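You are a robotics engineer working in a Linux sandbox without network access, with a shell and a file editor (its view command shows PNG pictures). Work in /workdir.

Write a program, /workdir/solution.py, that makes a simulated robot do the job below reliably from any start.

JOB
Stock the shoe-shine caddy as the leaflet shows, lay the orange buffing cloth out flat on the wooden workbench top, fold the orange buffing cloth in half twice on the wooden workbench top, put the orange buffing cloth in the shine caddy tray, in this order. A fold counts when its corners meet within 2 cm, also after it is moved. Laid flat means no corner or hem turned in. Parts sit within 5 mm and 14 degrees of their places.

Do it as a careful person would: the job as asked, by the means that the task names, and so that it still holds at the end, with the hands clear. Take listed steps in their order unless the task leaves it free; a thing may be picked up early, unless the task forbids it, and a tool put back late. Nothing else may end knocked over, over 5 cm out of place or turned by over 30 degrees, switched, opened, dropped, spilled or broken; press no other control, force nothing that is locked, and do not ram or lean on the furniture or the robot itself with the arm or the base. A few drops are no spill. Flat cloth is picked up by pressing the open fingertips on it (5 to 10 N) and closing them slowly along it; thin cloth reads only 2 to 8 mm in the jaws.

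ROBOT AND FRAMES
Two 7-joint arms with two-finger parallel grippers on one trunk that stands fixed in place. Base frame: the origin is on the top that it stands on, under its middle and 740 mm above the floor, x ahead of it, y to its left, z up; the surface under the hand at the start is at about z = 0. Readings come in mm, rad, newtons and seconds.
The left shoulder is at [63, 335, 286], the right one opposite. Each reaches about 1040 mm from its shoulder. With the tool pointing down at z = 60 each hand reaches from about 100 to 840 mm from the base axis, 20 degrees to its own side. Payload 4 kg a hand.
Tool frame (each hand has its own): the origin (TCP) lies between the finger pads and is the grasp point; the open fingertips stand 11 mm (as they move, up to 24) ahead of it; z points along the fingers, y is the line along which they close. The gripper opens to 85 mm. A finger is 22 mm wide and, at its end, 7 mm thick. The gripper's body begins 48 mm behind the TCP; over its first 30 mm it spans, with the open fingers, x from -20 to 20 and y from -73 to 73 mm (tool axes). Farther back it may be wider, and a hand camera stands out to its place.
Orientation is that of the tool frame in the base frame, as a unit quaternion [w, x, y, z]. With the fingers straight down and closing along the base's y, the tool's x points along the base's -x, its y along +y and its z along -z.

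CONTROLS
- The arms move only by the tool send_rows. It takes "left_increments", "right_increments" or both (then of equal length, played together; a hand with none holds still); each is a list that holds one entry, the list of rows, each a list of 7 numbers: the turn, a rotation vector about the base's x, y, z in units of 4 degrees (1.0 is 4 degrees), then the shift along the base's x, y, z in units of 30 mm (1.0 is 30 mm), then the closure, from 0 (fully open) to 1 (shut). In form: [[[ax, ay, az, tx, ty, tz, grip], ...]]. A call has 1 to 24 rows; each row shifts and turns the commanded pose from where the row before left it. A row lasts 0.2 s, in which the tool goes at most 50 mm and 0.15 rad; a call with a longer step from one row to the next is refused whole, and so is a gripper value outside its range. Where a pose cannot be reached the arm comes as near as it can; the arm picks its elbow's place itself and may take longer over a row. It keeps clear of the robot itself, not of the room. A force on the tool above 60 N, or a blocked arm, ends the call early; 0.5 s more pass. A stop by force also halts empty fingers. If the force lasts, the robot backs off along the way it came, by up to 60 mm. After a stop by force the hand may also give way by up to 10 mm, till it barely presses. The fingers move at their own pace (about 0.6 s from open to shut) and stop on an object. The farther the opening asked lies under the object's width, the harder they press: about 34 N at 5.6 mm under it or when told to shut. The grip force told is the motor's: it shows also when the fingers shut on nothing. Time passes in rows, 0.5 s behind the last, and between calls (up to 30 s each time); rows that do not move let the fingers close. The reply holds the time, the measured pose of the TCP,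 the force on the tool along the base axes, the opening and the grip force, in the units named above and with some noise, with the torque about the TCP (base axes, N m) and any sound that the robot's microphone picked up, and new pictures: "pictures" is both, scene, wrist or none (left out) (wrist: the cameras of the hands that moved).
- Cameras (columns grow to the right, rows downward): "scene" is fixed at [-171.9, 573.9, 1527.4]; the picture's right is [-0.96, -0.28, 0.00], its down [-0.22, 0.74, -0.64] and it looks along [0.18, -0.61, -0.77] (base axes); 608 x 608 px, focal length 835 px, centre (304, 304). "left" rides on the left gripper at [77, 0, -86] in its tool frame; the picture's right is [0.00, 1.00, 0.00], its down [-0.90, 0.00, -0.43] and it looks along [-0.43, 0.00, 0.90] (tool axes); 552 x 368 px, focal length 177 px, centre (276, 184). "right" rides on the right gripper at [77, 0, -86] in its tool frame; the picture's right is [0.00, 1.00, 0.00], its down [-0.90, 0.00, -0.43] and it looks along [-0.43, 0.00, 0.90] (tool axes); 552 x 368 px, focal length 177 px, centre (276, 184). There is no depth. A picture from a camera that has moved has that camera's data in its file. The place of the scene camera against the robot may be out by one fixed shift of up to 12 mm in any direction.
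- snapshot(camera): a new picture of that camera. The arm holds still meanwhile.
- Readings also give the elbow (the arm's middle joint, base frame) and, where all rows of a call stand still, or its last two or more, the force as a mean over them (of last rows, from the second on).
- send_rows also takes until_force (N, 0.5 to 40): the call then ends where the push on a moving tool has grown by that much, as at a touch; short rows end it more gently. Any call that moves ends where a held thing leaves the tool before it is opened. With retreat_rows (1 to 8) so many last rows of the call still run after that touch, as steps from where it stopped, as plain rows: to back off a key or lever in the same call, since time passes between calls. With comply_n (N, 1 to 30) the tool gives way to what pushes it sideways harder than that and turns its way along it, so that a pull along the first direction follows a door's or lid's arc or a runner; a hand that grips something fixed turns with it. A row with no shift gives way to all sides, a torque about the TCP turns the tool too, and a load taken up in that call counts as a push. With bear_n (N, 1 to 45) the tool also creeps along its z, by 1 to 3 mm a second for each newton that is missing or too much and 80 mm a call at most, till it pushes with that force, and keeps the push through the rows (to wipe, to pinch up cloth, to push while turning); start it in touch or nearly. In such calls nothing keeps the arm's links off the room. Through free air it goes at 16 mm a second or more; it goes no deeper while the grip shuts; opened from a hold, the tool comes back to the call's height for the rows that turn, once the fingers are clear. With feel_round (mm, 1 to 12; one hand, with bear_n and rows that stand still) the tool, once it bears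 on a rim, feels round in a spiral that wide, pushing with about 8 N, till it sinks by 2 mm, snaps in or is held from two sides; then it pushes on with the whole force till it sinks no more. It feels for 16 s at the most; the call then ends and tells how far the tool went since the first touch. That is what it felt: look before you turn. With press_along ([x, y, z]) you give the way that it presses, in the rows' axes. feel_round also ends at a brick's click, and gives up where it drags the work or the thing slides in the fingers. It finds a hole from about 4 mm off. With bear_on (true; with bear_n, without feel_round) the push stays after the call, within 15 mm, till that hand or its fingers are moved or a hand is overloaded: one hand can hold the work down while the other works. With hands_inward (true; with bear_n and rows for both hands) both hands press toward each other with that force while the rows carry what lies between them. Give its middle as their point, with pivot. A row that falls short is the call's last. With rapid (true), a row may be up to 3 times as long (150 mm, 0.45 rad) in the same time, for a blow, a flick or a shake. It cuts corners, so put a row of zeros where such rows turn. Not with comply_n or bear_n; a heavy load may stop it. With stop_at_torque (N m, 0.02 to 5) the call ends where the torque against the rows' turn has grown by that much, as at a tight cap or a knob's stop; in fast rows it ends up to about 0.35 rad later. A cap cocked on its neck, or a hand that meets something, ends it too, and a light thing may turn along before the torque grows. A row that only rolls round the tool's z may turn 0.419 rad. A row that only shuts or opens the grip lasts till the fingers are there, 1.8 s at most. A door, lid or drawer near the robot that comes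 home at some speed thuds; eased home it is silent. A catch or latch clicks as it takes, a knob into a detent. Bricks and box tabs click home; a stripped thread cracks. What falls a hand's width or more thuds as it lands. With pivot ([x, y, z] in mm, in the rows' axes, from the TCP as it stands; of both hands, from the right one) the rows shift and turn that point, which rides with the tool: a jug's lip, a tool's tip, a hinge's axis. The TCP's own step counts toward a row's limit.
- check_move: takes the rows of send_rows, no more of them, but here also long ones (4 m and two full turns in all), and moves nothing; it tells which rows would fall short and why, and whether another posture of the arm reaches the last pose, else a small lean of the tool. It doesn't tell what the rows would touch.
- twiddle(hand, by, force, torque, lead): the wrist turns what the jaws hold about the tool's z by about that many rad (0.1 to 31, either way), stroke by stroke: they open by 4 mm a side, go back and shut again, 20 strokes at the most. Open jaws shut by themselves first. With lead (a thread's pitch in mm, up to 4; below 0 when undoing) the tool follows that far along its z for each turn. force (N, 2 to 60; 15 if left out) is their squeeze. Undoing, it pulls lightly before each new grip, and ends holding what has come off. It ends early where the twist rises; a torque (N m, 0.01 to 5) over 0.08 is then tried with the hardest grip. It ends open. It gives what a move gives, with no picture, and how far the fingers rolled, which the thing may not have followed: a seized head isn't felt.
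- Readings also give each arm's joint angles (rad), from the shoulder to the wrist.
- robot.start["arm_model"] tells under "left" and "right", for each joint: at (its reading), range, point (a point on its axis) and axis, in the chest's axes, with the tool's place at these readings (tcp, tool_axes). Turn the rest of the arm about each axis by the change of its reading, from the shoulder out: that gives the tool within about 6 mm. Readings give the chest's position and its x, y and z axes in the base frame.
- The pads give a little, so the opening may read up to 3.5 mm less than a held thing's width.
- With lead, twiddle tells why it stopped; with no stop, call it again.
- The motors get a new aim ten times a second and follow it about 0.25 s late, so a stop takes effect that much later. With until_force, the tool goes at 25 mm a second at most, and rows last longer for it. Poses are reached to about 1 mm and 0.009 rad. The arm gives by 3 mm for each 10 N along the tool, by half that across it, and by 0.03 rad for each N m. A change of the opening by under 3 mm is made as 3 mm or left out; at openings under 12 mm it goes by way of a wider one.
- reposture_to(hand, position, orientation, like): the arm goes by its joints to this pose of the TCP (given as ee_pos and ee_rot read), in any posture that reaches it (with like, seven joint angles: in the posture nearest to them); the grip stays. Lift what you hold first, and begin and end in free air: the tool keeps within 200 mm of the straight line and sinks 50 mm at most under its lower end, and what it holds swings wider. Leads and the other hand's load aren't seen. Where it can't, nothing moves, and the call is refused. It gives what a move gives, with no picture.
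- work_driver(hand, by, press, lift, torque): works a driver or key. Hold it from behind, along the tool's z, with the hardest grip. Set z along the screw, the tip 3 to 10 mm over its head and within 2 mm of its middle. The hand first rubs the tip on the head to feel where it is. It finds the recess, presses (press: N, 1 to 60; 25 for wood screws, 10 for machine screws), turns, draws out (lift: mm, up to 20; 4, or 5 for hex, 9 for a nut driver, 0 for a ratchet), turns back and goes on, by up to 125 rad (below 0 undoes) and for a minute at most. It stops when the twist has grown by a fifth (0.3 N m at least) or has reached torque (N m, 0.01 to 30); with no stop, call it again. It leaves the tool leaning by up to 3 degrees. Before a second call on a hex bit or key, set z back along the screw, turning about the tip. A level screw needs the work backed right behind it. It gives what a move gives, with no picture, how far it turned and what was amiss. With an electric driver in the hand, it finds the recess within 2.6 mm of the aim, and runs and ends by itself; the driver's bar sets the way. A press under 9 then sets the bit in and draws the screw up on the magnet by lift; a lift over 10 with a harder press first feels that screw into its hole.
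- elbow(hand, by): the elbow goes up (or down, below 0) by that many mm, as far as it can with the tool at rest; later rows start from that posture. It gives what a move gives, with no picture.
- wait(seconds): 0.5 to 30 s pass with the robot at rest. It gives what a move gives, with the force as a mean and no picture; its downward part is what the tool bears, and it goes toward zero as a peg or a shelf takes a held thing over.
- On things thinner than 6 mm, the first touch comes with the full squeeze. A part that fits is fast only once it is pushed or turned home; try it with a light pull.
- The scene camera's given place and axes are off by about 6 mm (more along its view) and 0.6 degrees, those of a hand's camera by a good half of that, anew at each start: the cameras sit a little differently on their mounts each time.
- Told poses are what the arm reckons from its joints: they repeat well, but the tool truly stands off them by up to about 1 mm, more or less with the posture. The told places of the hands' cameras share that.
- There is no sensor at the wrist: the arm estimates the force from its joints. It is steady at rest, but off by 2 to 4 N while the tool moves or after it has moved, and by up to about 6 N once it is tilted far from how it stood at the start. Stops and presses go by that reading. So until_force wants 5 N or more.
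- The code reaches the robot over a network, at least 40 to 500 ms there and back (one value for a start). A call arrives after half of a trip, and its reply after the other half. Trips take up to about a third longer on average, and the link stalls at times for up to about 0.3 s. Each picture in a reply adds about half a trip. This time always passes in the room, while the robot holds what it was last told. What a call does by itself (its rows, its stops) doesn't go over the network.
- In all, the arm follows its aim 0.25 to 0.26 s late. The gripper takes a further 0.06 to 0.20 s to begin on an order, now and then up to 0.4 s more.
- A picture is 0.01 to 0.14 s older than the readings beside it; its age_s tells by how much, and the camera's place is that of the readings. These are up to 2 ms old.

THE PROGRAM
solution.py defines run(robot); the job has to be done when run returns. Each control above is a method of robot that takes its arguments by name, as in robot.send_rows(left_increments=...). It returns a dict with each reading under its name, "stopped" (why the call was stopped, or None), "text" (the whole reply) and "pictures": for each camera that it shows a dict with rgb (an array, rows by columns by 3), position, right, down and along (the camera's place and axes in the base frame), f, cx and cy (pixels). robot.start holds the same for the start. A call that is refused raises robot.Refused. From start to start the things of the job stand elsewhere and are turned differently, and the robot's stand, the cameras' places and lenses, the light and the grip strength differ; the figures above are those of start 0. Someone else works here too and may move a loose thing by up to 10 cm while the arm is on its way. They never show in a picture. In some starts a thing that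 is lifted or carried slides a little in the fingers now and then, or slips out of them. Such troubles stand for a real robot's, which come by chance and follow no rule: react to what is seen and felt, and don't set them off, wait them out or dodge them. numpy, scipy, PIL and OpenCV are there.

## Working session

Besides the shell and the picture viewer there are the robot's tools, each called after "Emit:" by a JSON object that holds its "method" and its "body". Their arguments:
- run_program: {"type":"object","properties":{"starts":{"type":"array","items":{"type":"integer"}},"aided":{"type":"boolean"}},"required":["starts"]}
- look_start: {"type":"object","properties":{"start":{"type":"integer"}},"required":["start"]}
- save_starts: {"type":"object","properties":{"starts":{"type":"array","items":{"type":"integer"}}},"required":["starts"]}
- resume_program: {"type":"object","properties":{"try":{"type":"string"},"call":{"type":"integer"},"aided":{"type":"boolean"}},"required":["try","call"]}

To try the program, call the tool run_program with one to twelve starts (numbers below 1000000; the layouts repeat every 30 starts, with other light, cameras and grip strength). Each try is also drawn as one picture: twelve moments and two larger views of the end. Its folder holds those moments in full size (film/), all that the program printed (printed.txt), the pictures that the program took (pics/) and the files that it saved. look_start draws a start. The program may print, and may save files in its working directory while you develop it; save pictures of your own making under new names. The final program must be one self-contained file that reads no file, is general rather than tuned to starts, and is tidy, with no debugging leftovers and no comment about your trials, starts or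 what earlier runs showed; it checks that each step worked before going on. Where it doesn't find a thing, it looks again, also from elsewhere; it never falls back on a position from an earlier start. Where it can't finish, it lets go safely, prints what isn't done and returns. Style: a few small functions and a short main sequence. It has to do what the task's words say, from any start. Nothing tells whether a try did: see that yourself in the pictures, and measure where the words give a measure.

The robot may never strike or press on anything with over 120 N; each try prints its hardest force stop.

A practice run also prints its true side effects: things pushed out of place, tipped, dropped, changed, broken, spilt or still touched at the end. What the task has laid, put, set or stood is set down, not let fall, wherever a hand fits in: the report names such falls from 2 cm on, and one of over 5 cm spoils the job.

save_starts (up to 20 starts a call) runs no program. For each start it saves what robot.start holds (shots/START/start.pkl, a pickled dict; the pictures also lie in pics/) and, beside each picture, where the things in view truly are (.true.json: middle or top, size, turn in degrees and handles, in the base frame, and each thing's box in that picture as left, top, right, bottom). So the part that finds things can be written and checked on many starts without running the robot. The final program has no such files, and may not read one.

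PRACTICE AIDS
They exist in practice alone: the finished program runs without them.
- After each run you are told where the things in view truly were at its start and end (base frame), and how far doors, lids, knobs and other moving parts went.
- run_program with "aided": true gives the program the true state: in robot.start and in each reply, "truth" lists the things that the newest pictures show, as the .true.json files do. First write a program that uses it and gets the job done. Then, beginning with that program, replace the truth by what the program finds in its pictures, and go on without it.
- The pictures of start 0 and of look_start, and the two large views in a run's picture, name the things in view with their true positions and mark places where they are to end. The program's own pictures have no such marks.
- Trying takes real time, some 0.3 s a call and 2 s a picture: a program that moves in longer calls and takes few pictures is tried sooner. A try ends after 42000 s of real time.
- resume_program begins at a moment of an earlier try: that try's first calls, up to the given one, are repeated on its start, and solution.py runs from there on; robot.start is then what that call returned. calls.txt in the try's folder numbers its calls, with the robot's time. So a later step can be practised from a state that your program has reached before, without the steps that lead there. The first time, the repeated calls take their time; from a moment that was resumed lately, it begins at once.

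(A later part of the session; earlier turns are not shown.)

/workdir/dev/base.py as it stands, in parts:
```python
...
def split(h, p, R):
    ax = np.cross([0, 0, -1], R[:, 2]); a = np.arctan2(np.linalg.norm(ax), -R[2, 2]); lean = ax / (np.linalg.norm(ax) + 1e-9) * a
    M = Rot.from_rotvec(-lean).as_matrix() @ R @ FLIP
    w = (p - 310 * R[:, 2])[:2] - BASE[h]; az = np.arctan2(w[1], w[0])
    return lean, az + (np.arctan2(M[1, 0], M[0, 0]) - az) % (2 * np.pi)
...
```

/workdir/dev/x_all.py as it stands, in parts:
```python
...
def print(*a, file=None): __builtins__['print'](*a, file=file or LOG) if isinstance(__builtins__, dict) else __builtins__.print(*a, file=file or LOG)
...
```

```bash
cd /workdir/dev; cat p3_find.py
```

```text
# ---------------------------------------------------------------- the bench, the caddy and the leaflet

ANY = (-9, 9)
COLOURS = {  # ranges of the four tones, counted from those of the bench's wood
    'wood': [(-0.07, 0.08), (-0.1, 0.13), ANY, ANY],
    'brown': [(-0.08, 0.22), ANY, ANY, (0.08, 9)],
    'orange': [(0.14, 9), (-0.17, 9), ANY, ANY],
    'red': [(0.28, 9), (-9, -0.1), ANY, ANY],
    'black': [(-9, -0.04), ANY, (-9, -0.45), ANY],
    'grey': [(-9, -0.13), (-9, -0.18), ANY, ANY],
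    'white': [(-0.3, -0.11), (-0.45, -0.21), (-0.3, 9), ANY],
    'blue': [(-9, -0.3), (-9, -0.45), (-9, -0.35), ANY],
}
WELLS = np.array([[-74, -110.4, 18.7], [-10.5, -110.4, 18.7], [44, -110.4, 18.7], [87, -110.4, 18.7]])
WELL_RADII, BLOCK_TOP, RIM = (27.9, 27.9, 18.9, 10.9), 28.0, 44.0
CADDY = [((-112, 112), (-146, -70), BLOCK_TOP), ((-112, 112), (-74.7, -67.7), RIM), ((-112, 112), (139, 146), RIM),
         ((-112, -105), (-74, 146), RIM), ((105, 112), (-74, 146), RIM)]
TRAY = np.array([0, 36, 18.0])
LEAFLET = np.array([[-210, -96, 0], [210, -96, 0], [210, 57, 265], [-210, 57, 265]])


class Plan:
    """The bench seen from above, as a grid."""

    def __init__(self, cell, corner, size):
        self.cell, self.corner = cell, np.array(corner[:2], float)
        rows, columns = np.mgrid[:int(size[1] / cell), :int(size[0] / cell)]
        self.points = self.place(np.stack([columns, rows], -1))

    def place(self, pixels):
        xy = self.corner + np.asarray(pixels, float) * self.cell
        return np.concatenate([xy, np.full_like(xy[..., :1], 3.0)], -1)

    def at(self, grid, points):
        return sample(grid.astype(np.float32, copy=False), (points[..., :2] - self.corner) / self.cell)


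PLAN = Plan(2.0, (-150, -1150), (1120, 1650))


def wood_tone(views):
    pixels = np.concatenate([view.tones[view.free > 0] for view in views])
    red, yellow = pixels[:, 0], pixels[:, 1]
    return np.median(pixels[(red > 0.1) & (red < 0.4) & (yellow > 0.28) & (yellow > 1.35 * red)], axis=0)


def coloured(view, wood, *names):
    """For each pixel, from 0 to 1, how well it has one of these colours."""
    tone, ranges = view.tones - wood, np.array([COLOURS[name] for name in names], np.float32)
    inside = np.max([np.minimum(tone - bounds[:, 0], bounds[:, 1] - tone).min(-1) for bounds in ranges], axis=0)
    return np.clip(0.5 + inside / 0.06, 0, 1) * view.free


def pooled(views, images, points, least=1):
    """The images' mean value at each point, over the views that see it."""
    return sum(view.at(image, points) for view, image in zip(views, images)) / np.maximum(
        sum(view.at(view.free, points) for view in views), least)


def largest_patch(mask):
    labels, count = ndimage.label(mask)
    return labels == 1 + np.bincount(labels.ravel())[1:].argmax() if count else mask


def caddy_edges():
    rims = [circle(at_height(well, BLOCK_TOP), radius, int(radius) + 10) for well, radius in zip(WELLS, WELL_RADII)]
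    walls = [line([-105, -146, BLOCK_TOP], [105, -146, BLOCK_TOP], 20), line([-100, 146, RIM], [100, 146, RIM], 12)]
    walls += [line([-100, v, RIM], [100, v, RIM], 16) for v in (-74.7, -67.7)]
    walls += [line([u, -62, RIM], [u, 135, RIM], 14) for u in (-112, -105, 105, 112)]
    walls += [line([u, -140, BLOCK_TOP], [u, -80, BLOCK_TOP], 8) for u in (-112, 112)]
    return np.concatenate(rims + walls + [circle(well, 19.8, 30) for well in WELLS[:2]])


def leaflet_edges():
    return np.concatenate([line(LEAFLET[k - 1], LEAFLET[k], 30) for k in range(4)])


def finger_edges(view):
    y, z = view.gap / 2, tip_ahead(view.gap)
    ends = [((11, y + 1, z), (11, y + 6, z), 8), ((9, y, z), (-9, y, z), 12), ((-11, y, z - 2), (-11, y, z - 33), 20),
            ((11, y + 7, z - 1), (11, y + 7, z - 6), 5)]
    edges = [line(np.multiply(a, [1, side, 1]), np.multiply(b, [1, side, 1]), count) for a, b, count in ends for side in (-1, 1)]
    return placed(np.concatenate(edges), view.rot, view.pos)


def fit_frame(frame, edges, views, spread, reaches, shown=lambda view, points: True):
    """Shifts and turns a thing on the bench till its edges fit the views."""
    def outline(x):
        moved = Frame(*x)
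        return [view.drawn(placed(edges, moved.axes, moved.origin), mask) for view, mask in zip(views, masks)]

    masks = [shown(view, frame.world(edges[:, 0])) for view in views]
    x, quality = fit_edges(outline, [*frame.origin[:2], frame.yaw], [spread, spread, spread / 150],
                           [view.edges for view in views], reaches)
    return Frame(*x), quality


def find_caddy(views, wood):
    brown = pooled(views, [coloured(view, wood, 'brown') for view in views], PLAN.points + UP * 30)
    patch = largest_patch(cv2.blur((cv2.blur(brown, (9, 9)) > 0.5).astype(np.float32), (25, 25)) > 0.55)
    if not 0.6 < patch.sum() * PLAN.cell ** 2 / (224 * 292) < 1.5:
        return None
    a, b, c, _ = cv2.boxPoints(cv2.minAreaRect(PLAN.points[patch][:, :2].astype(np.float32)))
    yaw = bearing(min(a - b, c - b, key=np.linalg.norm))
    caddy, quality = max((fit_frame(Frame(*(a + c) / 2, yaw + flip), caddy_edges(), views, 10, (6, 5, 4, 3, 2, 2))
                          for flip in (0, np.pi)), key=lambda fit: fit[1])
    return caddy if quality > 0.25 else None


def find_leaflet(views, wood, facing):
    """Seeks the leaflet by its white margin, and fits its outline."""
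    whites, yaws = [coloured(view, wood, 'white') for view in views], facing + np.radians(np.arange(-50, 51, 2.5))
    foot = PLAN.points[::3, ::3][abs(cv2.blur(pooled(views, whites, PLAN.points), (7, 7)) - 0.5)[::3, ::3] < 0.3]
    if len(foot) == 0:
        return None
    along, scores = np.linspace(-190, 190, 7), 0
    rows = [(-0.04, along, -2), (0.025, along, 2), (0.975, along, 1), (1.04, along, -1)]
    rows += [(up, (-x, x), weight) for up in (0.08, 0.35, 0.62, 0.9) for x, weight in ((202, 1), (221, -1))]
    for up, xs, weight in rows:
        points = times(xs, [1, 0, 0]) + up * (LEAFLET[3] - LEAFLET[0])
        white = pooled(views, whites, PLAN.points + UP * points[0, 2])
        scores += weight * np.array([PLAN.at(white, foot[:, None] + points @ axes.T).mean(1) for axes in turn(times(yaws, UP))])
    k, cell = np.unravel_index(scores.argmax(), scores.shape)
    rough = Frame(*(foot[cell] + 96 * heading(yaws[k] + np.pi / 2))[:2], yaws[k])
    return fit_frame(rough, leaflet_edges(), views, 10, (8, 8, 6, 6, 4, 3, 2, 2))[0] if scores.max() > 3 else None


def calibrate(views, caddy):
    """Finds the camera's true mount from the open fingers and from the caddy as seen from several sides."""
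    first, edges = views[0], caddy_edges()
    fingers = finger_edges(first)
    lit = edge_image(np.max([view.picture['rgb'] for view in views], axis=0))

    def fingers_drawn(x):
        first.remount(np.r_[x, 0, 0, 0][:6])
        return [(first.drawn(fingers)[0], np.ones(len(fingers)))]

    def all_drawn(x):
        for view in views:
            view.remount(x[:6])
        moved = Frame(*x[6:])
        return [view.drawn(placed(edges, moved.axes, moved.origin)) for view in views] + fingers_drawn(x[:6])

    shifted = max((fit_edges(fingers_drawn, guess, [5, 5, 5], [lit], (6, 4, 3, 2, 2))
                   for guess in product((-4, 4), (-4, 4), (0,))), key=lambda fit: fit[1])[0]
    x, quality = fit_edges(all_drawn, [*shifted, 0, 0, 0, *caddy.origin[:2], caddy.yaw], [3, 3, 3, 0.008, 0.008, 0.008, 6, 6, 0.03],
                           [view.edges for view in views] + [lit], (7, 5, 4, 3, 3, 2, 2, 1.5))
    all_drawn(x)
    return x[:6], Frame(*x[6:]), quality


def depth_in(cells):
    """How far each cell of the plan lies inside these cells; below zero outside them."""
    return (ndimage.distance_transform_edt(cells) - ndimage.distance_transform_edt(~cells)).astype(np.float32) * PLAN.cell


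class Heap:
    """Something soft that lies on the bench, known by the cells that it covers. It narrows toward its top."""

    def __init__(self, cells):
        self.nearness = 999 + depth_in(cells)

    def distance(self, points):
        narrower = np.interp(points[..., 2], [35, 45, 150], [-18, 0, 60])
        return np.maximum(999 - PLAN.at(self.nearness, points) + narrower, points[..., 2] - 150)


def plate_of(leaflet):
    return Solid(leaflet.world(LEAFLET.mean(0)), [210, 3, 153], leaflet.axes @ turn([-np.pi / 6, 0, 0]))


def block(frame, u, v, top):
    return Solid(frame.world([np.mean(u), np.mean(v), 0]), [np.ptp(u) / 2, np.ptp(v) / 2, top], frame.axes)


class Bench:
    """What stands on the bench, as solids to keep clear of, and the middle of the room between the caddy and the shirt.

    Its frame is that in which the caddy is first seen, with y toward the wall.
    """

    def __init__(self, hands, views, wood, caddy, leaflet):
        bare = np.max([view.at(coloured(view, wood, 'wood'), PLAN.points) for view in views], axis=0) > 0.6
        bare = largest_patch(ndimage.binary_opening(bare, iterations=4))
        blue = pooled(views, [coloured(view, wood, 'blue') for view in views], PLAN.points) > 0.3
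        (start, near, _), (end, wall, _) = np.percentile(caddy.local(PLAN.points[bare]), [0.05, 99.95], axis=0)
        start = min(start, caddy.local(hands[0].shoulder)[0] - 45)
        self.wood, self.frame, self.caddy = wood, caddy, caddy
        self.top = block(caddy, (start, end), (near, wall), 9).distance(PLAN.points) < 0
        shirt = Heap(largest_patch(ndimage.binary_opening(blue & self.top & ~bare, iterations=3)))
        beyond = [((-2000, 2000), (wall, 2000)), ((min(end, 530) + 20, 2000), (-2000, 2000)),
                  ((-2000, 2000), (-2000, near - 480)), ((-2000, start - 45), (wall - 300, 2000))]
        board, walls = block(caddy, (-120, 230), (-155, 155), 12), [block(caddy, u, v, 2000) for u, v in beyond]
        self.fixed = robot_solids(hands) + [shirt, board] + walls
        for hand in hands:
            hand.walls = walls
        strips = caddy.world([[(u, v, 50) for v in np.arange(wall - 470, wall - 100, 10)] for u in range(-120, -600, -5)])
        width = 5 * len(list(takewhile(lambda strip: shirt.distance(strip).min() > 0, strips)))
        self.middle = caddy.world([-120 - max(width, 360) / 2, wall - 290, 0])
        self.furnish(leaflet, [])
        self.find_brink(near)

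    def find_brink(self, near):
        """Finds where the widest free way leads to the bench's front edge; the brink's x points off the bench."""
        ways = self.frame.world([[(u, v, 5) for v in np.arange(near, near + 400, 20)] for u in range(-150, -500, -4)])
        self.brink = Frame(*ways[clearance(ways, 0, self.fixed).argmax(), 0, :2], self.frame.yaw - np.pi / 2)
        self.top |= np.linalg.norm(PLAN.points - self.brink.origin, axis=-1) < 120

    def part(self, kind):
        return next((part for part in self.parts if part.kind is kind), None)

    def others(self, kind):
        return [part for part in self.parts if part.kind is not kind]

    def furnish(self, leaflet, parts):
        self.leaflet, self.parts = leaflet, parts
        self.steady = self.fixed + [block(self.caddy, *extent) for extent in CADDY]
        self.standing = self.steady + [plate_of(leaflet)]
        self.solids = self.standing + [part.solid() for part in parts]


# ---------------------------------------------------------------- the parts

class Kind:
    """A part that is round about its axis.

    Its profile and the rings that show on it are (height, radius) pairs; so is its mark, a patch of these colours.
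    A flat part is known by the light ring printed on its lid, a long one by its outline.
    """

    def __init__(self, name, well, profile, rings, mark, colours, grip):
        self.name, self.well, self.rings, self.mark, self.colours, self.grip = name, well, rings, mark, colours, grip
        self.heights, self.radii = np.array(profile, float).T
        self.length, self.width = self.heights[-1], 2 * self.radii.max()
        self.flat = self.length < self.width

    def radius(self, height):
        return np.interp(height, self.heights, self.radii, -1, -1)


TIN = [(0, 27), (24, 27)], [(24, 21.6)], (24, 25)
KINDS = [
    Kind('black tin', WELLS[0], *TIN, ('black', 'grey'), 17),
    Kind('tan tin', WELLS[1], *TIN, ('orange',), 17),
    Kind('bottle', WELLS[2], [(0, 17.6), (46, 18), (55, 12), (71, 12)], [(1, 17.4), (56, 12), (71, 12)], (65, 13), ('red',), 36),
    Kind('dauber', WELLS[3], [(0, 10), (38, 8.3), (55, 9.5), (62, 14), (69, 14), (70, 12.5), (86, 13.5)], [(0, 9.5), (70, 13), (86, 12.9)],
         (80, 13), ('black',), 65),
]


class Part:
    """A part where it is: the middle of its foot, and its axis."""

    def __init__(self, kind, foot, axis):
        self.kind, self.foot, self.axis = kind, np.array(foot, float), unit(axis)
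        across = unit(np.cross(UP if abs(self.axis[2]) < 0.8 else [0, 1, 0], self.axis))
        self.axes = np.array([across, np.cross(self.axis, across), self.axis]).T

    def at(self, height):
        return self.foot + times(height, self.axis)

    def placed(self, pos, rot):
        return Part(self.kind, pos + rot @ self.foot, rot @ self.axis)

    def solid(self):
        return Solid(self.at(self.kind.length / 2), [self.kind.width / 2, 0, self.kind.length / 2], self.axes)

    def hides(self, points, eye):
        steps = points[:, None] + np.array([1.5, 3, 6, 10, 15, 22, 30, 40, 55, 70])[:, None] * unit(eye - points)[:, None]
        x, y, height = np.moveaxis((steps - self.foot) @ self.axes, -1, 0)
        return (np.hypot(x, y) < self.kind.radius(height) - 0.3).any(1)

    def edges(self, eye):
        """The rings and the two sides that make up the part's outline as seen from the eye."""
        kind, (x, y, _) = self.kind, (eye - self.foot) @ self.axes
        edges = [circle(UP * height, radius, 3 * int(radius)) for height, radius in kind.rings]
        heights = np.arange(2, kind.length - 1, 2.5)
        for side in () if kind.flat else (-1, 1):
            out = heading(np.arctan2(y, x) + side * arccos(kind.radius(heights) / np.hypot(x, y)))
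            below, above = (times(kind.radius(heights + step), out) + times(heights + step, UP) for step in (-0.5, 0.5))
            edges.append(np.stack([(below + above) / 2, unit(above - below)], 1))
        return placed(np.concatenate(edges), self.axes, self.foot)


def in_caddy(caddy, points):
    return (abs(caddy.local(points)[..., :2]) < [112, 146]).all(-1)


def fit_part(part, views, caddy, spread, reaches, axes=np.eye(3)):
    """Shifts and turns a part, by about the spread along and about the axes, till it fits the views."""
    def moved(x, points, ways):
        rot = turn(axes @ x[3:])
        return (points - middle) @ rot.T + middle + axes @ x[:3], ways @ rot.T

    def outline(x):
        return [view.drawn(np.stack(moved(x, edges[:, 0], edges[:, 1]), 1), shown) for view, edges, shown in models]

    for some in (reaches[:-2], reaches[-2:]):
        middle, models = part.at(part.kind.length / 2), []
        for view in views:
            edges = part.edges(view.eye)
            sunk = in_caddy(caddy, edges[:, 0]) & (edges[:, 0, 2] < BLOCK_TOP + 1)
            models.append((view, edges, ~part.hides(edges[:, 0], view.eye) & ~sunk))
        x, quality = fit_edges(outline, np.zeros(6), spread, [view.lines if part.kind.flat else view.edges for view in views], some)
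        part = Part(part.kind, *moved(x, part.foot, part.axis))
    return part, quality


def marks_of(kind, views, bench, near):
    """The likeliest places of a part's mark: a round patch of its colour at the same place in all views.

    The wells, whose floors are coloured too, are searched only from near by.
    """
    middle, reach = (np.mean([view.pos for view in views], axis=0), 390) if near is None else (near, 150)
    plan, (height, radius) = Plan(3.0, np.subtract(middle, reach), (2 * reach, 2 * reach)), kind.mark
    images = [coloured(view, bench.wood, *kind.colours) for view in views]
    margin = bench.leaflet.world(leaflet_edges()[:, 0])
    for view, image in zip(views, images):
        ahead = margin[(margin - view.eye) @ view.axes[2] > 20]
        if len(ahead):
            cv2.fillConvexPoly(image, cv2.convexHull(view.project(ahead).round().astype(np.int32)), 0)
    distance = np.hypot(*np.mgrid[-16:17, -16:17]) * plan.cell
    disc, ring = distance < radius, abs(distance - radius - 10) < 5
    kernel = (disc / disc.sum() - ring / ring.sum()).astype(np.float32)
    inside, levels = in_caddy(bench.caddy, plan.points), np.arange(18, height + 32, 6)
    open_to = (PLAN.at(bench.top, plan.points) > 0.5) & ~(inside & (bench.caddy.local(plan.points)[..., 1] < -65) & (near is None))
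    open_to &= (abs(bench.leaflet.local(plan.points)[..., :2]) > [210, 96]).any(-1)
    scores = np.array([cv2.filter2D(pooled(views, images, plan.points + UP * (z - 3), 2), -1, kernel)
                       * open_to * ~(inside & (z < 36)) for z in levels])
    peaks = np.argwhere((scores == ndimage.maximum_filter(scores, (7, 9, 9))) & (scores > 0.15))
    peaks = sorted(peaks, key=lambda peak: -scores[tuple(peak)])[:5]
    return [(at_height(plan.points[row, column], levels[level]), scores[level, row, column]) for level, row, column in peaks]


def find_part(kind, views, bench, others, near=None):
    """Tries each likely mark with the part standing and lying or leaning, and keeps what fits best in outline and colour."""
    height, found = kind.mark[0], []
    for mark, score in marks_of(kind, views, bench, near):
        if any(other.solid().distance(mark) < 6 for other in others):
            continue
        around = heading(np.arange(16) * np.pi / 8)
        axes = [UP, *(unit(UP + 0.35 * around[::3]) if kind.flat else unit(around + UP * np.clip((mark[2] - 30) / 50, 0, 1)))]
        rough = [fit_part(Part(kind, mark - height * axis, axis), views, bench.caddy, [3, 3, 5, 0.1, 0.1, 0.1], (4, 4, 3, 2))
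                 for axis in axes]
        for part, _ in sorted(rough, key=lambda fit: -fit[1])[:3]:
            part, quality = fit_part(part, views, bench.caddy, [4, 4, 5, 0.25, 0.25, 0.25], (4, 3, 2, 2, 1.5))
            if part.at([0, kind.length])[:, 2].min() > -6:
                found.append((quality * score ** 0.5, part))
    merit, part = max(found, key=lambda fit: fit[0], default=(0, None))
    return part if merit > (0.22 if near is None else 0.38) else None
```

```bash
cd /workdir/dev; cat p4_stock.py
```

```text
# ---------------------------------------------------------------- stocking the caddy

SHY = 2.5  # a part is planned to stand so far over what it is set on
SPINS = np.radians(np.arange(0, 360, 10))


def caddy_views(hand, caddy, solids):
    return [look_from(hand, caddy.world(place), caddy.yaw + turned, solids, high=turned > 4)
            for place, turned in (((30, -70, 190), 4.5), ((60, -110, 160), 3.1), ((20, -130, 180), 1.8), ((170, -20, 260), 3.1))]


def survey(hands):
    """Looks the bench over, finds what stands on it and calibrates the right hand's camera."""
    hand, solids, views = hands[1], robot_solids(hands), []
    move({hand: hand.eased(at_height(hand.pos, 400), hand.rot, solids)[:2] for hand in hands})
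    stand_by(hands[0])
    for x, y, yaw in ((300, -620, 1.6), (300, -250, 3.1), (230, -100, 3.1), (480, -420, 2.4), (150, -700, 2.2), (330, 0, 3.8)):
        views.append(look_from(hand, np.array([x, y, 430.0]), yaw, solids, high=True))
        wood = wood_tone(views)
        caddy = len(views) > 2 and find_caddy(views, wood)
        leaflet = caddy and find_leaflet(views, wood, caddy.yaw)
        if leaflet:
            break
    else:
        raise Unfinished('the caddy and the leaflet are not both to be seen')
    hand.mount, caddy, quality = calibrate(caddy_views(hand, caddy, Bench(hands, views, wood, caddy, leaflet).solids), caddy)
    require(quality > 0.3, 'the wells of the caddy are not to be made out')
    for view in views:
        view.remount(hand.mount)
    return Bench(hands, views, wood, caddy, find_leaflet(views, wood, caddy.yaw) or leaflet)


def look_for_caddy(hand, bench):
    """Brings the place of the caddy, and of the parts in it, up to date if it has been moved."""
    old = bench.caddy
    views = [look_from(hand, old.world([u, 40, 380]), old.yaw + turned, bench.solids, high=True) for u, turned in ((0, 4.5), (120, 3.3))]
    caddy, quality = fit_frame(old, caddy_edges(), views, 8, (6, 5, 4, 3, 2, 2))
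    note('caddy', caddy, old, quality)
    if quality < 0.3 or np.linalg.norm(caddy.world(WELLS) - old.world(WELLS), axis=1).max() > 1.6:
        caddy = find_caddy(views, bench.wood) or caddy
        bench.caddy, quality = fit_frame(caddy, caddy_edges(), caddy_views(hand, caddy, bench.solids), 4, (5, 4, 3, 2, 2, 1.5))
        note('caddy', bench.caddy, old, quality)
        require(quality > 0.25, 'the caddy is not to be seen')
        bench.furnish(bench.leaflet, [Part(part.kind, bench.caddy.world(old.local(part.foot)), part.axis)
                                      if in_caddy(old, part.foot) else part for part in bench.parts])


def note_parts(bench, views, near=None, mistaken=()):
    """Brings the places of the loose parts up to date from these views. Returns the parts that are seen."""
    placed, found = [part for part in bench.parts if seated(part, bench.caddy)], []
    for kind in KINDS:
        if kind not in [part.kind for part in placed]:
            found += filter(None, [find_part(kind, views, bench, [*placed, *found, *mistaken], near)])
    note('close' if near is not None else 'parts', found, views)
    bench.furnish(bench.leaflet, found + [part for part in bench.parts if part.kind not in [new.kind for new in found]])
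    return found


def find_parts(hand, bench, mistaken):
    """Looks over the bench round the caddy till the places of all parts are known."""
    for place in ((190, 0), (60, 20), (330, 60), (200, 200), (-180, 120)):
        if len(bench.parts) < len(KINDS):
            views = [look_from(hand, bench.frame.world([*np.add(place, (u, v)), 320]), bench.frame.yaw + np.pi - v / 300,
                               bench.solids, high=v > 0) for u, v in ((0, 70), (-70, -15), (0, -100))]
            note_parts(bench, views, mistaken=mistaken)


def locate(hand, bench, kind):
    """The part as it is seen from two sides close by, and the two views.

    It is sought where it was last seen, then in its well, and then wherever a new search seems to show it.
    """
    mistaken = []
    for count, turns in enumerate(((1.2, -1.2), (0.9, -0.6), (1.6, -1.5)) * 3):
        if count % 2 == 0:
            find_parts(hand, bench, mistaken)
        guess = bench.part(kind) or Part(kind, bench.caddy.world(kind.well), UP)
        middle = guess.at(kind.mark[0])
        views = [look_from(hand, at_height(middle, 165), bearing(hand.shoulder - middle) + turned, bench.solids, turned > 0)
                 for turned in turns]
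        bench.furnish(bench.leaflet, bench.others(kind))
        note_parts(bench, views, middle)
        if bench.part(kind):
            return bench.part(kind), views
        mistaken += [guess] if count > 1 else []
    raise Unfinished(f'the {kind.name} is not to be seen')


def seated(part, caddy):
    off = part.foot - caddy.world(part.kind.well)
    return np.hypot(*off[:2]) < 3.5 and abs(off[2]) < 5 and part.axis[2] > np.cos(0.17)


def grasp_on(part, spin, pitch, depth):
    """The pose that holds a part so far in from the fingertips, pitched against its axis and spun about it."""
    rot = part.axes @ pointing(spin, pitch)
    return part.at(part.kind.grip) - (tip_ahead(part.kind.width) - depth) * rot[..., 2], rot


def best_spins(hand, pos, rot, gaps, back, solids, least):
    """The indices and the merits of the best of these poses, which have to leave room also so far back."""
    room = np.min([hand.room(pos + share * back, rot, gap, solids) for gap in gaps for share in (0, 0.2, 1)], axis=0)
    merit = 30 * np.log(np.clip(room, 0.1, 4 * least) / least) + np.minimum(hand.posture(pos, rot)[2], 25) - 30 * arccos(-rot[:, 2, 2])
    return [(k, merit[k]) for k in np.argsort(-merit) if room[k] > least][:8]


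def transfers_for(hand, part, goal, solids, opening):
    """The ways to take a part to its goal, best first, as (grasp, pose over the goal)."""
    kind, found = part.kind, []
    pitches = np.radians(range(-30, 31, 6) if kind.flat else range(-90, 91, 15))
    for pitch, depth in product(pitches, (7, 4.5, 2) if kind.flat else (16, 10, 5)):
        take, give = (grasp_on(place, SPINS, pitch, depth) for place in (part, goal))
        takes = best_spins(hand, *take, (kind.width, opening), -70 * take[1][..., 2], solids, 2.5)
        gives = best_spins(hand, *give, (kind.width + 5,), 60 * UP, solids, 1.0) if takes else []
        twists = [hand.posture(*poses)[1][:, 6] for poses in (take, give)]
        found += [(a + b + 3 * min(depth, 12) - 15 * abs(pitch) - 8 * abs(twists[0][i] - twists[1][j]),
                   (SPINS[i], pitch, depth), (give[0][j], give[1][j])) for (i, a), (j, b) in product(takes, gives)]
    return [transfer[1:] for transfer in sorted(found, key=lambda transfer: -transfer[0])]


def carry_way(hand, part, take, give, solids):
    """The lowest way on which the hand and the part in it clear everything, or None."""
    held = (part.at(np.linspace(12, part.kind.length - 12, 3)) - take[0]) @ take[1]
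    for up in (45, 75, 110, 150, 200):
        way = [(at_height(pos, max(take[0][2], give[0][2]) + up), rot) for pos, rot in (take, give)]
        pos, rot = poses_along(hand, way)
        if min(hand.room(pos, rot, part.kind.width, solids).min(),
               clearance(held @ rot.transpose(0, 2, 1) + pos[:, None], part.kind.width / 2, solids).min()) > 8:
            return way + [(give[0] + 32 * UP, give[1])]
    return None


def reach_for(hand, part, goals, solids):
    """Takes the open hand before the part, so that the arm can bring it to one of the goals. Returns the plan."""
    for goal, opening in product(goals, part.kind.width + np.array([28, 10])):
        tried = 0
        for grasp, give in transfers_for(hand, part, goal, solids, opening)[:60]:
            take = grasp_on(part, *grasp)
            way = tried < 4 and carry_way(hand, part, take, give, solids)
            if way:
                tried, hand.opening = tried + 1, opening
                if (travel(hand, (take[0] - 70 * take[1][:, 2], take[1]), solids + [part.solid()], high=tried > 1)
                        and can_move(*[{hand: pose} for pose in [take] + way + [give]])):
                    note('plan', grasp, take, give, way)
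                    return grasp, way, goal
    return None


def pick_up(hand, bench, part, views, grasp):
    """Looks once more and takes the part. Returns it as it sits in the tool's frame, or None."""
    view, spread = hand.look(), [2, 2, 3, 0.08, 0.08, 0.08]
    quality = fit_part(part, [view], bench.caddy, spread, (6, 4, 3, 2))[1]
    seen = fit_part(part, views + [view], bench.caddy, spread, (5, 4, 3, 2, 2))[0]
    note('near', [seen], [view], quality)
    if quality < 0.35:
        return None
    rot = turn(np.cross(part.axis, seen.axis)) @ hand.rot
    pos = seen.at(seen.kind.grip) - (tip_ahead(seen.kind.width) - grasp[2]) * rot[:, 2]
    if move({hand: (pos - 45 * rot[:, 2], rot)}, step=20) and move({hand: (pos, rot)}, step=5, until_force=10):
        grip([hand], 0)
        if abs(hand.gap - part.kind.width + 2) < 5:
            held = seen.placed(-hand.rot.T @ hand.pos, hand.rot.T)
            return Part(held.kind, held.foot * [1, 0, 1], held.axis * [1, 0, 1])
    return None


def seat(hand, bench, held, goal):
    """Sees how the part sits in the fingers, and lowers it to its goal, feeling for the well if it meets the rim."""
    view, expected = hand.look(), held.placed(hand.pos, hand.rot)
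    fits = [fit_part(Part(held.kind, expected.foot - slid * UP, expected.axis), [view], bench.caddy,
                     [1.2, 0.3, 3, 0.01, 0.04, 0.01], (9, 6, 4, 3, 2, 2), hand.rot) for slid in (-5, 0, 5, 10)]
    part, quality = max(fits, key=lambda fit: fit[1])
    note('held', [expected, part], [view], quality)
    part = part if quality > max(0.5, 0.12 + fit_part(expected, [view], bench.caddy, [1e-3] * 6, (2, 2, 2))[1]) else expected
    righted = turn(np.cross(part.axis, goal.axis))
    pos, rot = goal.foot - SHY * UP + righted @ (hand.pos - part.foot), righted @ hand.rot
    highest = pos[2] + max(expected.foot[2] - part.foot[2], 0) + 6
    if not move({hand: (pos + 18 * UP, rot)}, step=10):
        return
    move({hand: (pos - UP, rot)}, step=2, until_force=6)
    note('down', hand.pos - pos)
    if hand.pos[2] > highest and hand.gap > 10:
        grip([hand], 0, rows=2, bear_n=7, feel_round=4, press_along=[0, 0, -1])
        note('felt', hand.pos - pos)


def lay_bys(hand, bench, goal, solids):
    """Free places behind the caddy where a part can be put down and from which it can be taken to its goal."""
    kind, places = goal.kind, []
    for (u, z), v in product(((172, 12), (300, 0)), (-100, 0, 100)):
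        for axis in [UP] if kind.flat else heading(bench.caddy.yaw + np.radians([120, 180, 240])):
            middle = bench.caddy.world([u, v, z + SHY + min(kind.width, kind.length) / 2])
            place = Part(kind, middle - kind.length / 2 * axis, axis)
            if all(part.solid().distance(middle) > 65 for part in bench.parts):
                places.append((len(transfers_for(hand, place, goal, solids, kind.width + 28)), place))
    return [place for count, place in sorted(places, key=lambda place: -place[0])[:4] if count]


def stock(hand, bench, kind):
    """Puts a part in its well, by way of another place if need be, and goes on till it is seen to sit there."""
    for _ in range(8):
        part, views = locate(hand, bench, kind)
        if seated(part, bench.caddy):
            return
        well, others = Part(kind, bench.caddy.world(kind.well) + SHY * UP, UP), bench.others(kind)
        solids = [SLAB] + bench.standing + [other.solid() for other in others]
        plan = reach_for(hand, part, [well], solids) or reach_for(hand, part, lay_bys(hand, bench, well, solids), solids)
        if not plan:
            raise Unfinished(f'the hand cannot get at the {kind.name}')
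        grasp, way, goal = plan
        held = pick_up(hand, bench, part, views, grasp)
        if held and move(*[{hand: pose} for pose in way], step=25):
            seat(hand, bench, held, goal)
            bench.furnish(bench.leaflet, others + [goal])
        elif held:
            bench.furnish(bench.leaflet, others + [Part(kind, at_height(hand.pos, 12), UP)])
        grip([hand], max(hand.opening, kind.width + 5), rows=3)
        shift([hand], 70 * UP, step=12)
        look_for_caddy(hand, bench)
    raise Unfinished(f'the {kind.name} does not sit in its well')


def stock_caddy(hand, bench):
    """Puts each part in its well, and then makes sure of them all."""
    for kind in KINDS:
        with suppress(Unfinished):
            stock(hand, bench, kind)
    for kind in KINDS:
        stock(hand, bench, kind)
    rise([hand], bench.solids)
```

View /workdir/runs/072_start89/film.png

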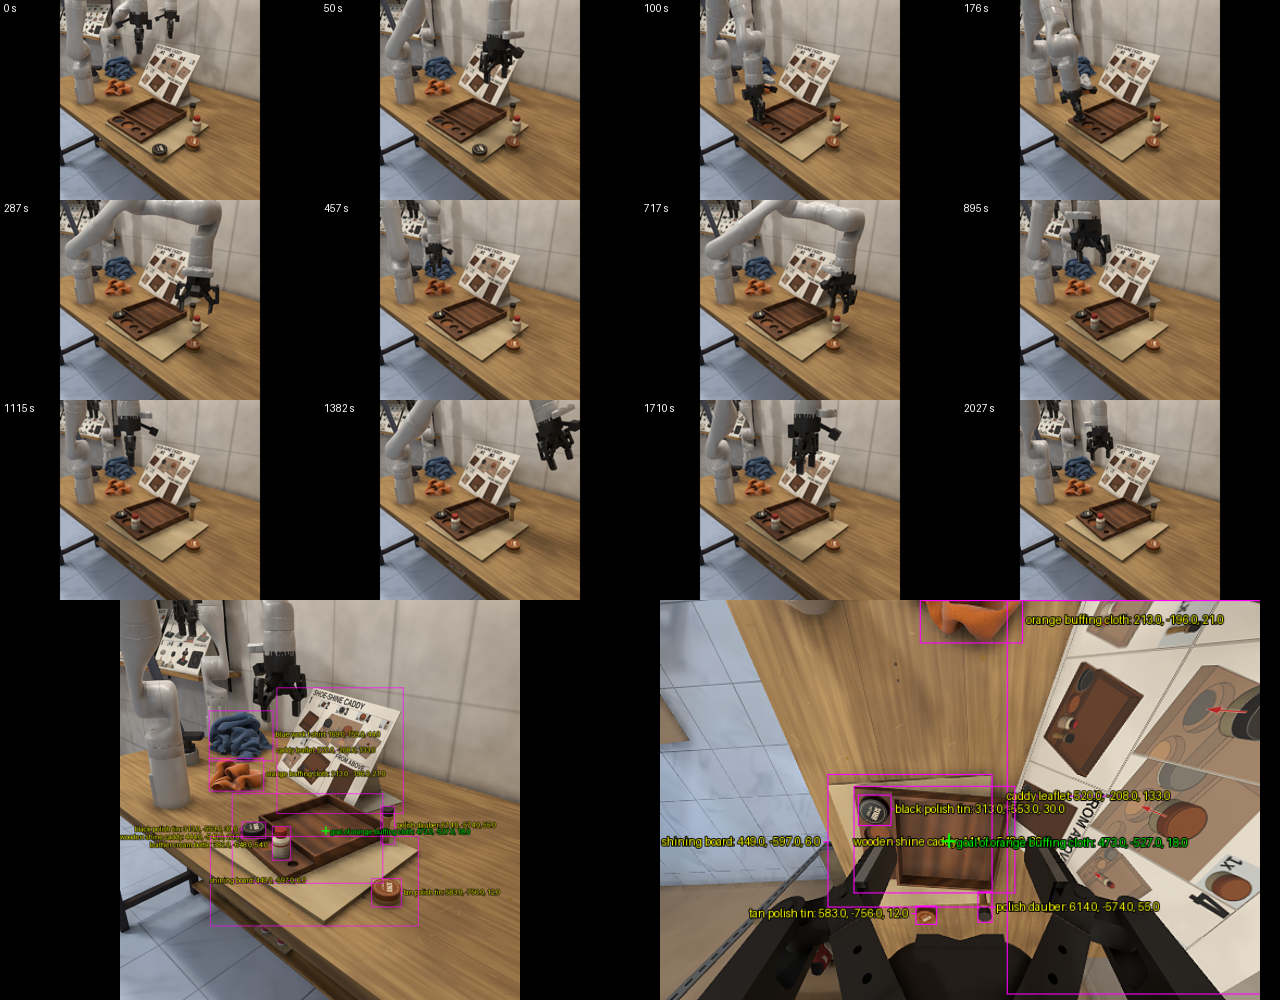

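```bash
cd /workdir/runs/072_start89; head -30 calls.txt | cut -c1-200; ls pics | wc -l; python3 - <<'EOF'
c=[l.split() for l in open('calls.txt') if l[0].isdigit()]
s='';n=0
for x in c:
    k={'send_rows':'m','snapshot':'S','check_move':'c','reposture_to':'R'}.get(x[3],'?')
    if k=='S': n+=1; k=f'[{n}]' if n%5==0 else 'S'
    if int(x[0])%100==0: s+=f'\n#{x[0]} t={x[1]} '
    s+=k
print(s)
EOF
cat /workdir/dev/lib.py; cat /workdir/dev/p1_view.py | sed -n 60,177p
```

```text
1 1.0 s send_rows
2 6.1 s reposture_to
3 6.9 s send_rows
4 13.4 s reposture_to
5 14.2 s send_rows
6 14.4 s snapshot
7 15.3 s send_rows
8 19.2 s reposture_to
9 20.0 s send_rows
10 20.2 s snapshot
11 21.1 s send_rows
12 23.7 s reposture_to
13 24.6 s send_rows
14 24.7 s snapshot
15 29.9 s send_rows
16 37.3 s reposture_to
17 38.6 s send_rows
18 38.7 s snapshot
19 39.0 s check_move
20 42.4 s send_rows
21 42.6 s snapshot
22 42.8 s check_move
23 46.1 s send_rows
24 46.2 s snapshot
25 46.5 s check_move
26 49.9 s send_rows
27 50.1 s snapshot
28 55.1 s send_rows
29 57.3 s reposture_to
30 58.1 s send_rows
564
mRmRmSmRmSmRmSmRmScm[5]cmScmSmRmScmScm[10]mRmScmScmcSmmmmSmmmmmmRm[15]mRmSmRmScmScmScm[20]mRmScmScmcSmmmmmmRmS
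#100 t=187.1 mRm[25]mRmScmScmScmSmRm[30]cmSmRmScmScmcSmmmmmmRm[35]mRmSmRmScmScmmcSmmmRm[40]mRmSmRmScmSmRmScm[45]mRmScmScmSmRmScm
#200 t=371.9 [50]cmSmRmScmmSmRmScm[55]mRmScmScmSmRmScm[60]cmSmRmScmSmRmScmm[65]mRmScmScmSmRmScm[70]cmSmRmScmScmSmRm[75]cmScmSmRmScm
#300 t=547.9 Scm[80]mRmScmSmRmScmSmRm[85]cmScmSmRmScmScm[90]mRmScmScmSmRmScmm[95]mRmScmScmSmRmScm[100]cmSmRmScmScmcSmmmm[105]mmmmmmRm
#400 t=761.2 SmRmSmRmScmScm[110]cmSmRmScmScmcSmmmm[115]mmmmmmRmSmRmSmRmScmScm[120]cmSmRmScmSmRmScm[125]cmcSmmmRmSmRmSmRmScm[130]cmScm
#500 t=950.2 SmRmScmScmc[135]mmmmSmmmmmmRmSmRmSmRmScm[140]mRmScmScmcSmmmmmmRmSmRm[145]mRmScmScmScmSmRm[150]cmSmRmScmScmcSmmmRm[155]mR
#600 t=1152.0 mSmRmScmScmScm[160]mRmScmScmcSmmmmSmmmmmmRm[165]mRmSmRmScmScmScm[170]mRmScmSmRmScmSmRm[175]cmScmSmRmScmmSmRm[180]cmSmRmS
#700 t=1351.2 cmScmSmRm[185]cmScmSmRmScmScm[190]mRmScmScmSmRmScm[195]cmcSmmmRmSmRmSmRmScm[200]mRmScmScmcSmmmRmSmRm[205]mRmScmScmScmSmR
#800 t=1531.5 m[210]cmSmRmScmScmcSmmmRm[215]mRmSmRmScmScmScm[220]mRmScmSmRmScmSmRm[225]cmScmSmRmScmmSmRm[230]cmSmRmScmScmSmRm[235]cmSmRmSc
#900 t=1736.4 mmSmRmScm[240]cmSmRmScmSmRmScm[245]mRmScmScmSmRmScm[250]cmSmRmScmmSmRmScm[255]cmSmRmScmScmcSmmmRm[260]mRmSmRmScmScmScm[265]m
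#1000 t=1919.4 RmScmScmcSmmmRmSmRm[270]mRmScmScmcSmmmmmmRmSmRm[275]mRmScmmScmScmS
import pickle, sys, os
_src = ''.join(open(f'/workdir/dev/{p}.py').read() for p in ('p0_head','p1_view','p2_arm','p3_find','p4_stock','p4b_leaflet','p5_cloth'))
exec(_src)
def r0(x): return np.round(np.asarray(x, float)).astype(int).tolist()
def r1(x): return np.round(np.asarray(x, float), 1).tolist()
def note(*a): pass
import glob, json
from rect import load
class Stub:
    def __init__(s, n): s.start = pickle.load(open(f'/workdir/shots/{n}/start.pkl', 'rb'))
def truth_of(n):
    T = {}
    for f in glob.glob(f'/workdir/shots/{n}/pics/*.true.json'):
        t = json.load(open(f)); T.update({x['name']: x for x in (t if isinstance(t, list) else t.get('things'))})
    return T
def frame_of(t): return Frame(*t['centre'][:2], np.radians(t['yaw']))
LAYOUT_B = (2, 6, 12, 22, 24, 29)
def bench_of(n):
    m = n if n in (1,2,3,6,12,14,16,18,20,22,23,26) else 2 if n in LAYOUT_B else 1
    D, T = load(m); hands = [Hand(Stub(n), s) for s in ('left', 'right')]
    v = [View(d['pic'], d['pos'], d['rot'] if np.shape(d['rot']) == (3, 3) else Rotation.from_quat(np.roll(d['rot'], -1)).as_matrix(), 85, np.zeros(6)) for d in D if d['side'] == 'right']
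    return hands, Bench(hands, v, wood_tone(v), frame_of(T['wooden shine caddy']), frame_of(truth_of(n)['caddy leaflet']))
    """A hand camera's picture. The mount is the camera's shift and turn against its told place."""

    def __init__(self, picture, pos, rot, gap, mount):
        self.picture, self.pos, self.rot, self.gap, self.f = picture, pos, rot, gap, picture['f']
        self.middle = np.array([picture['cx'], picture['cy']]) - 0.5
        self.remount(mount)
        self.tones, self.edges = tones(picture['rgb']), edge_image(picture['rgb'])
        self.lines = cv2.GaussianBlur(cv2.morphologyEx(self.edges[..., 1], cv2.MORPH_TOPHAT, np.ones((7, 7))), (0, 0), 0.5)
        self.free = np.zeros(self.tones.shape[:2], np.float32)
        self.free[3:int(self.project(pos + rot @ [23, 0, -48])[1]), 3:-3] = 1
        finger = [(x * half, gap / 2 + y, z) for half, ys, z in ((12, (-1, 9), tip_ahead(gap) + 1), (14, (-1, 18), tip_ahead(gap) - 36),
                                                                 (20, (0, 34), -40), (20, (-15, 40), -50)) for x in (-1, 1) for y in ys]
        for side, piece in product((-1, 1), (finger[:12], finger[8:])):
            corners = self.project(pos + np.multiply(piece, [1, side, 1]) @ rot.T)
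            cv2.fillConvexPoly(self.free, cv2.convexHull(corners.round().astype(np.int32)), 0)

    def remount(self, mount):
        told = np.array([self.picture[name] for name in ('right', 'down', 'along')], float)
        self.axes, self.eye = turn(mount[3:]) @ told, self.picture['position'] + mount[:3] @ told

    def project(self, points):
        d = (np.asarray(points, float) - self.eye) @ self.axes.T
        return self.middle + self.f * d[..., :2] / np.maximum(d[..., 2:], 1.0)

    def at(self, image, points):
        return sample(image, self.project(points))

    def sees(self, points):
        return self.at(self.free, points) > 0.9

    def drawn(self, edges, shown=True):
        """The pixels of edge points and of their neighbours along the edge, and which of them can be seen."""
        return self.project(np.stack([edges[:, 0], edges[:, 0] + edges[:, 1]], 1)), self.sees(edges[:, 0]) & shown


def sample(image, pixels):
    """The image's values at the pixels (any array of column, row pairs); zero outside it."""
    flat = np.asarray(pixels, np.float32).reshape(-1, 2)
    padded = np.resize(flat, (len(flat) // 1024 + 1, 1024, 2))
    values = cv2.remap(image, padded, None, cv2.INTER_LINEAR)
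    return values.reshape(-1, *image.shape[2:])[:len(flat)].reshape(pixels.shape[:-1] + image.shape[2:])


def line(a, b, count):
    """Points along a straight edge, each with its direction."""
    a, b = np.array(a, float), np.array(b, float)
    share = (np.arange(count)[:, None] + 0.5) / count
    return np.stack([a + share * (b - a), np.tile(unit(b - a), (count, 1))], 1)


def circle(centre, radius, count):
    """Points round a level circle, each with its direction."""
    angle = np.arange(count) * 2 * np.pi / count
    out = np.stack([np.cos(angle), np.sin(angle), 0 * angle], 1)
    return np.stack([centre + radius * out, np.cross(UP, out)], 1)


def placed(edges, axes, origin):
    moved = edges @ axes.T
    moved[:, 0] += origin
    return moved


def nearest_edges(image, pixels, normals, reach):
    """How far along each normal the clearest edge lies (in a grey image: the clearest line), and how strong it is."""
    steps = np.arange(-reach - 1, reach + 1.01, 0.5)
    along = normals[:, ::-1] * [1, -1]
    lines = pixels[:, None] + steps[:, None] * normals[:, None]
    profile = sum(sample(image, lines + side * along[:, None]) for side in (-1, 0, 1)) / 3
    slope = profile[:, 1:-1] if image.ndim == 2 else np.linalg.norm(profile[:, 2:] - profile[:, :-2], axis=-1)
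    peak = (slope[:, 1:-1] >= slope[:, :-2]) & (slope[:, 1:-1] >= slope[:, 2:])
    merit = slope[:, 1:-1] * peak * np.exp(-0.7 * (steps[2:-2] / reach) ** 2)
    rows, best = np.arange(len(pixels)), merit.argmax(1) + 1
    before, top, after = slope[rows, best - 1], slope[rows, best], slope[rows, best + 1]
    shift = np.clip(0.25 * (before - after) / np.minimum(before - 2 * top + after, -1e-6), -0.5, 0.5)
    return steps[best + 1] + shift, top * (merit.max(1) > 0)


def fit_edges(outline, guess, spread, images, reaches):
    """Moves a model till its outline lies on the edges in the images.

    outline(x) gives the model as drawn in each image. Returns x and the share of the outline that is borne out.
    """
    guess, spread = np.array(guess, float), np.array(spread, float)
    x = guess.copy()
    for reach in reaches:
        drawn = outline(x)
        normals = [unit(ends[:, 1] - ends[:, 0])[:, ::-1] * [1, -1] for ends, _ in drawn]
        found = [nearest_edges(image, ends[:, 0], normal, reach)
                 for image, (ends, _), normal in zip(images, drawn, normals)]
        offset, strength = np.concatenate(found, axis=1)
        seen, normals = np.concatenate([seen for _, seen in drawn]), np.concatenate(normals)

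        def across(state):
            return (np.concatenate([ends[:, 0] for ends, _ in outline(state)]) * normals).sum(1)

        now = across(x)
        slopes = np.stack([(across(x + 0.01 * step) - now) / 0.01 for step in np.diag(spread)], 1)
        trust, step = seen * np.clip(strength / EDGE_STRENGTH, 0, 1) ** 2, np.zeros(len(x))
        for _ in range(5):
            weight = trust / (1 + ((offset - slopes @ step) / (0.25 * reach)) ** 2)
            step = np.linalg.solve(slopes.T @ (slopes * weight[:, None]) + 4 * np.eye(len(x)),
                                   slopes.T @ (weight * offset) - 4 * (x - guess) / spread)
        x = x + step * spread
    agreed = trust * np.exp(-(offset - slopes @ step) ** 2)
    return x, agreed.sum() / max(seen.sum(), 1)


def edge_image(rgb):
    """A smoothed picture in which edges in the shade count nearly as much as those in the light."""
    return cv2.GaussianBlur(np.sqrt(rgb.astype(np.float32) + 10), (0, 0), 0.6)



def tones(rgb):
    """How red, how yellow, how light and how rosy each pixel is."""
    red, green, blue = cv2.split(np.log(cv2.GaussianBlur(rgb.astype(np.float32), (0, 0), 0.6) + 6))
    return np.dstack([red - green, green - blue, red, red - 1.6 * green + 0.6 * blue])
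```

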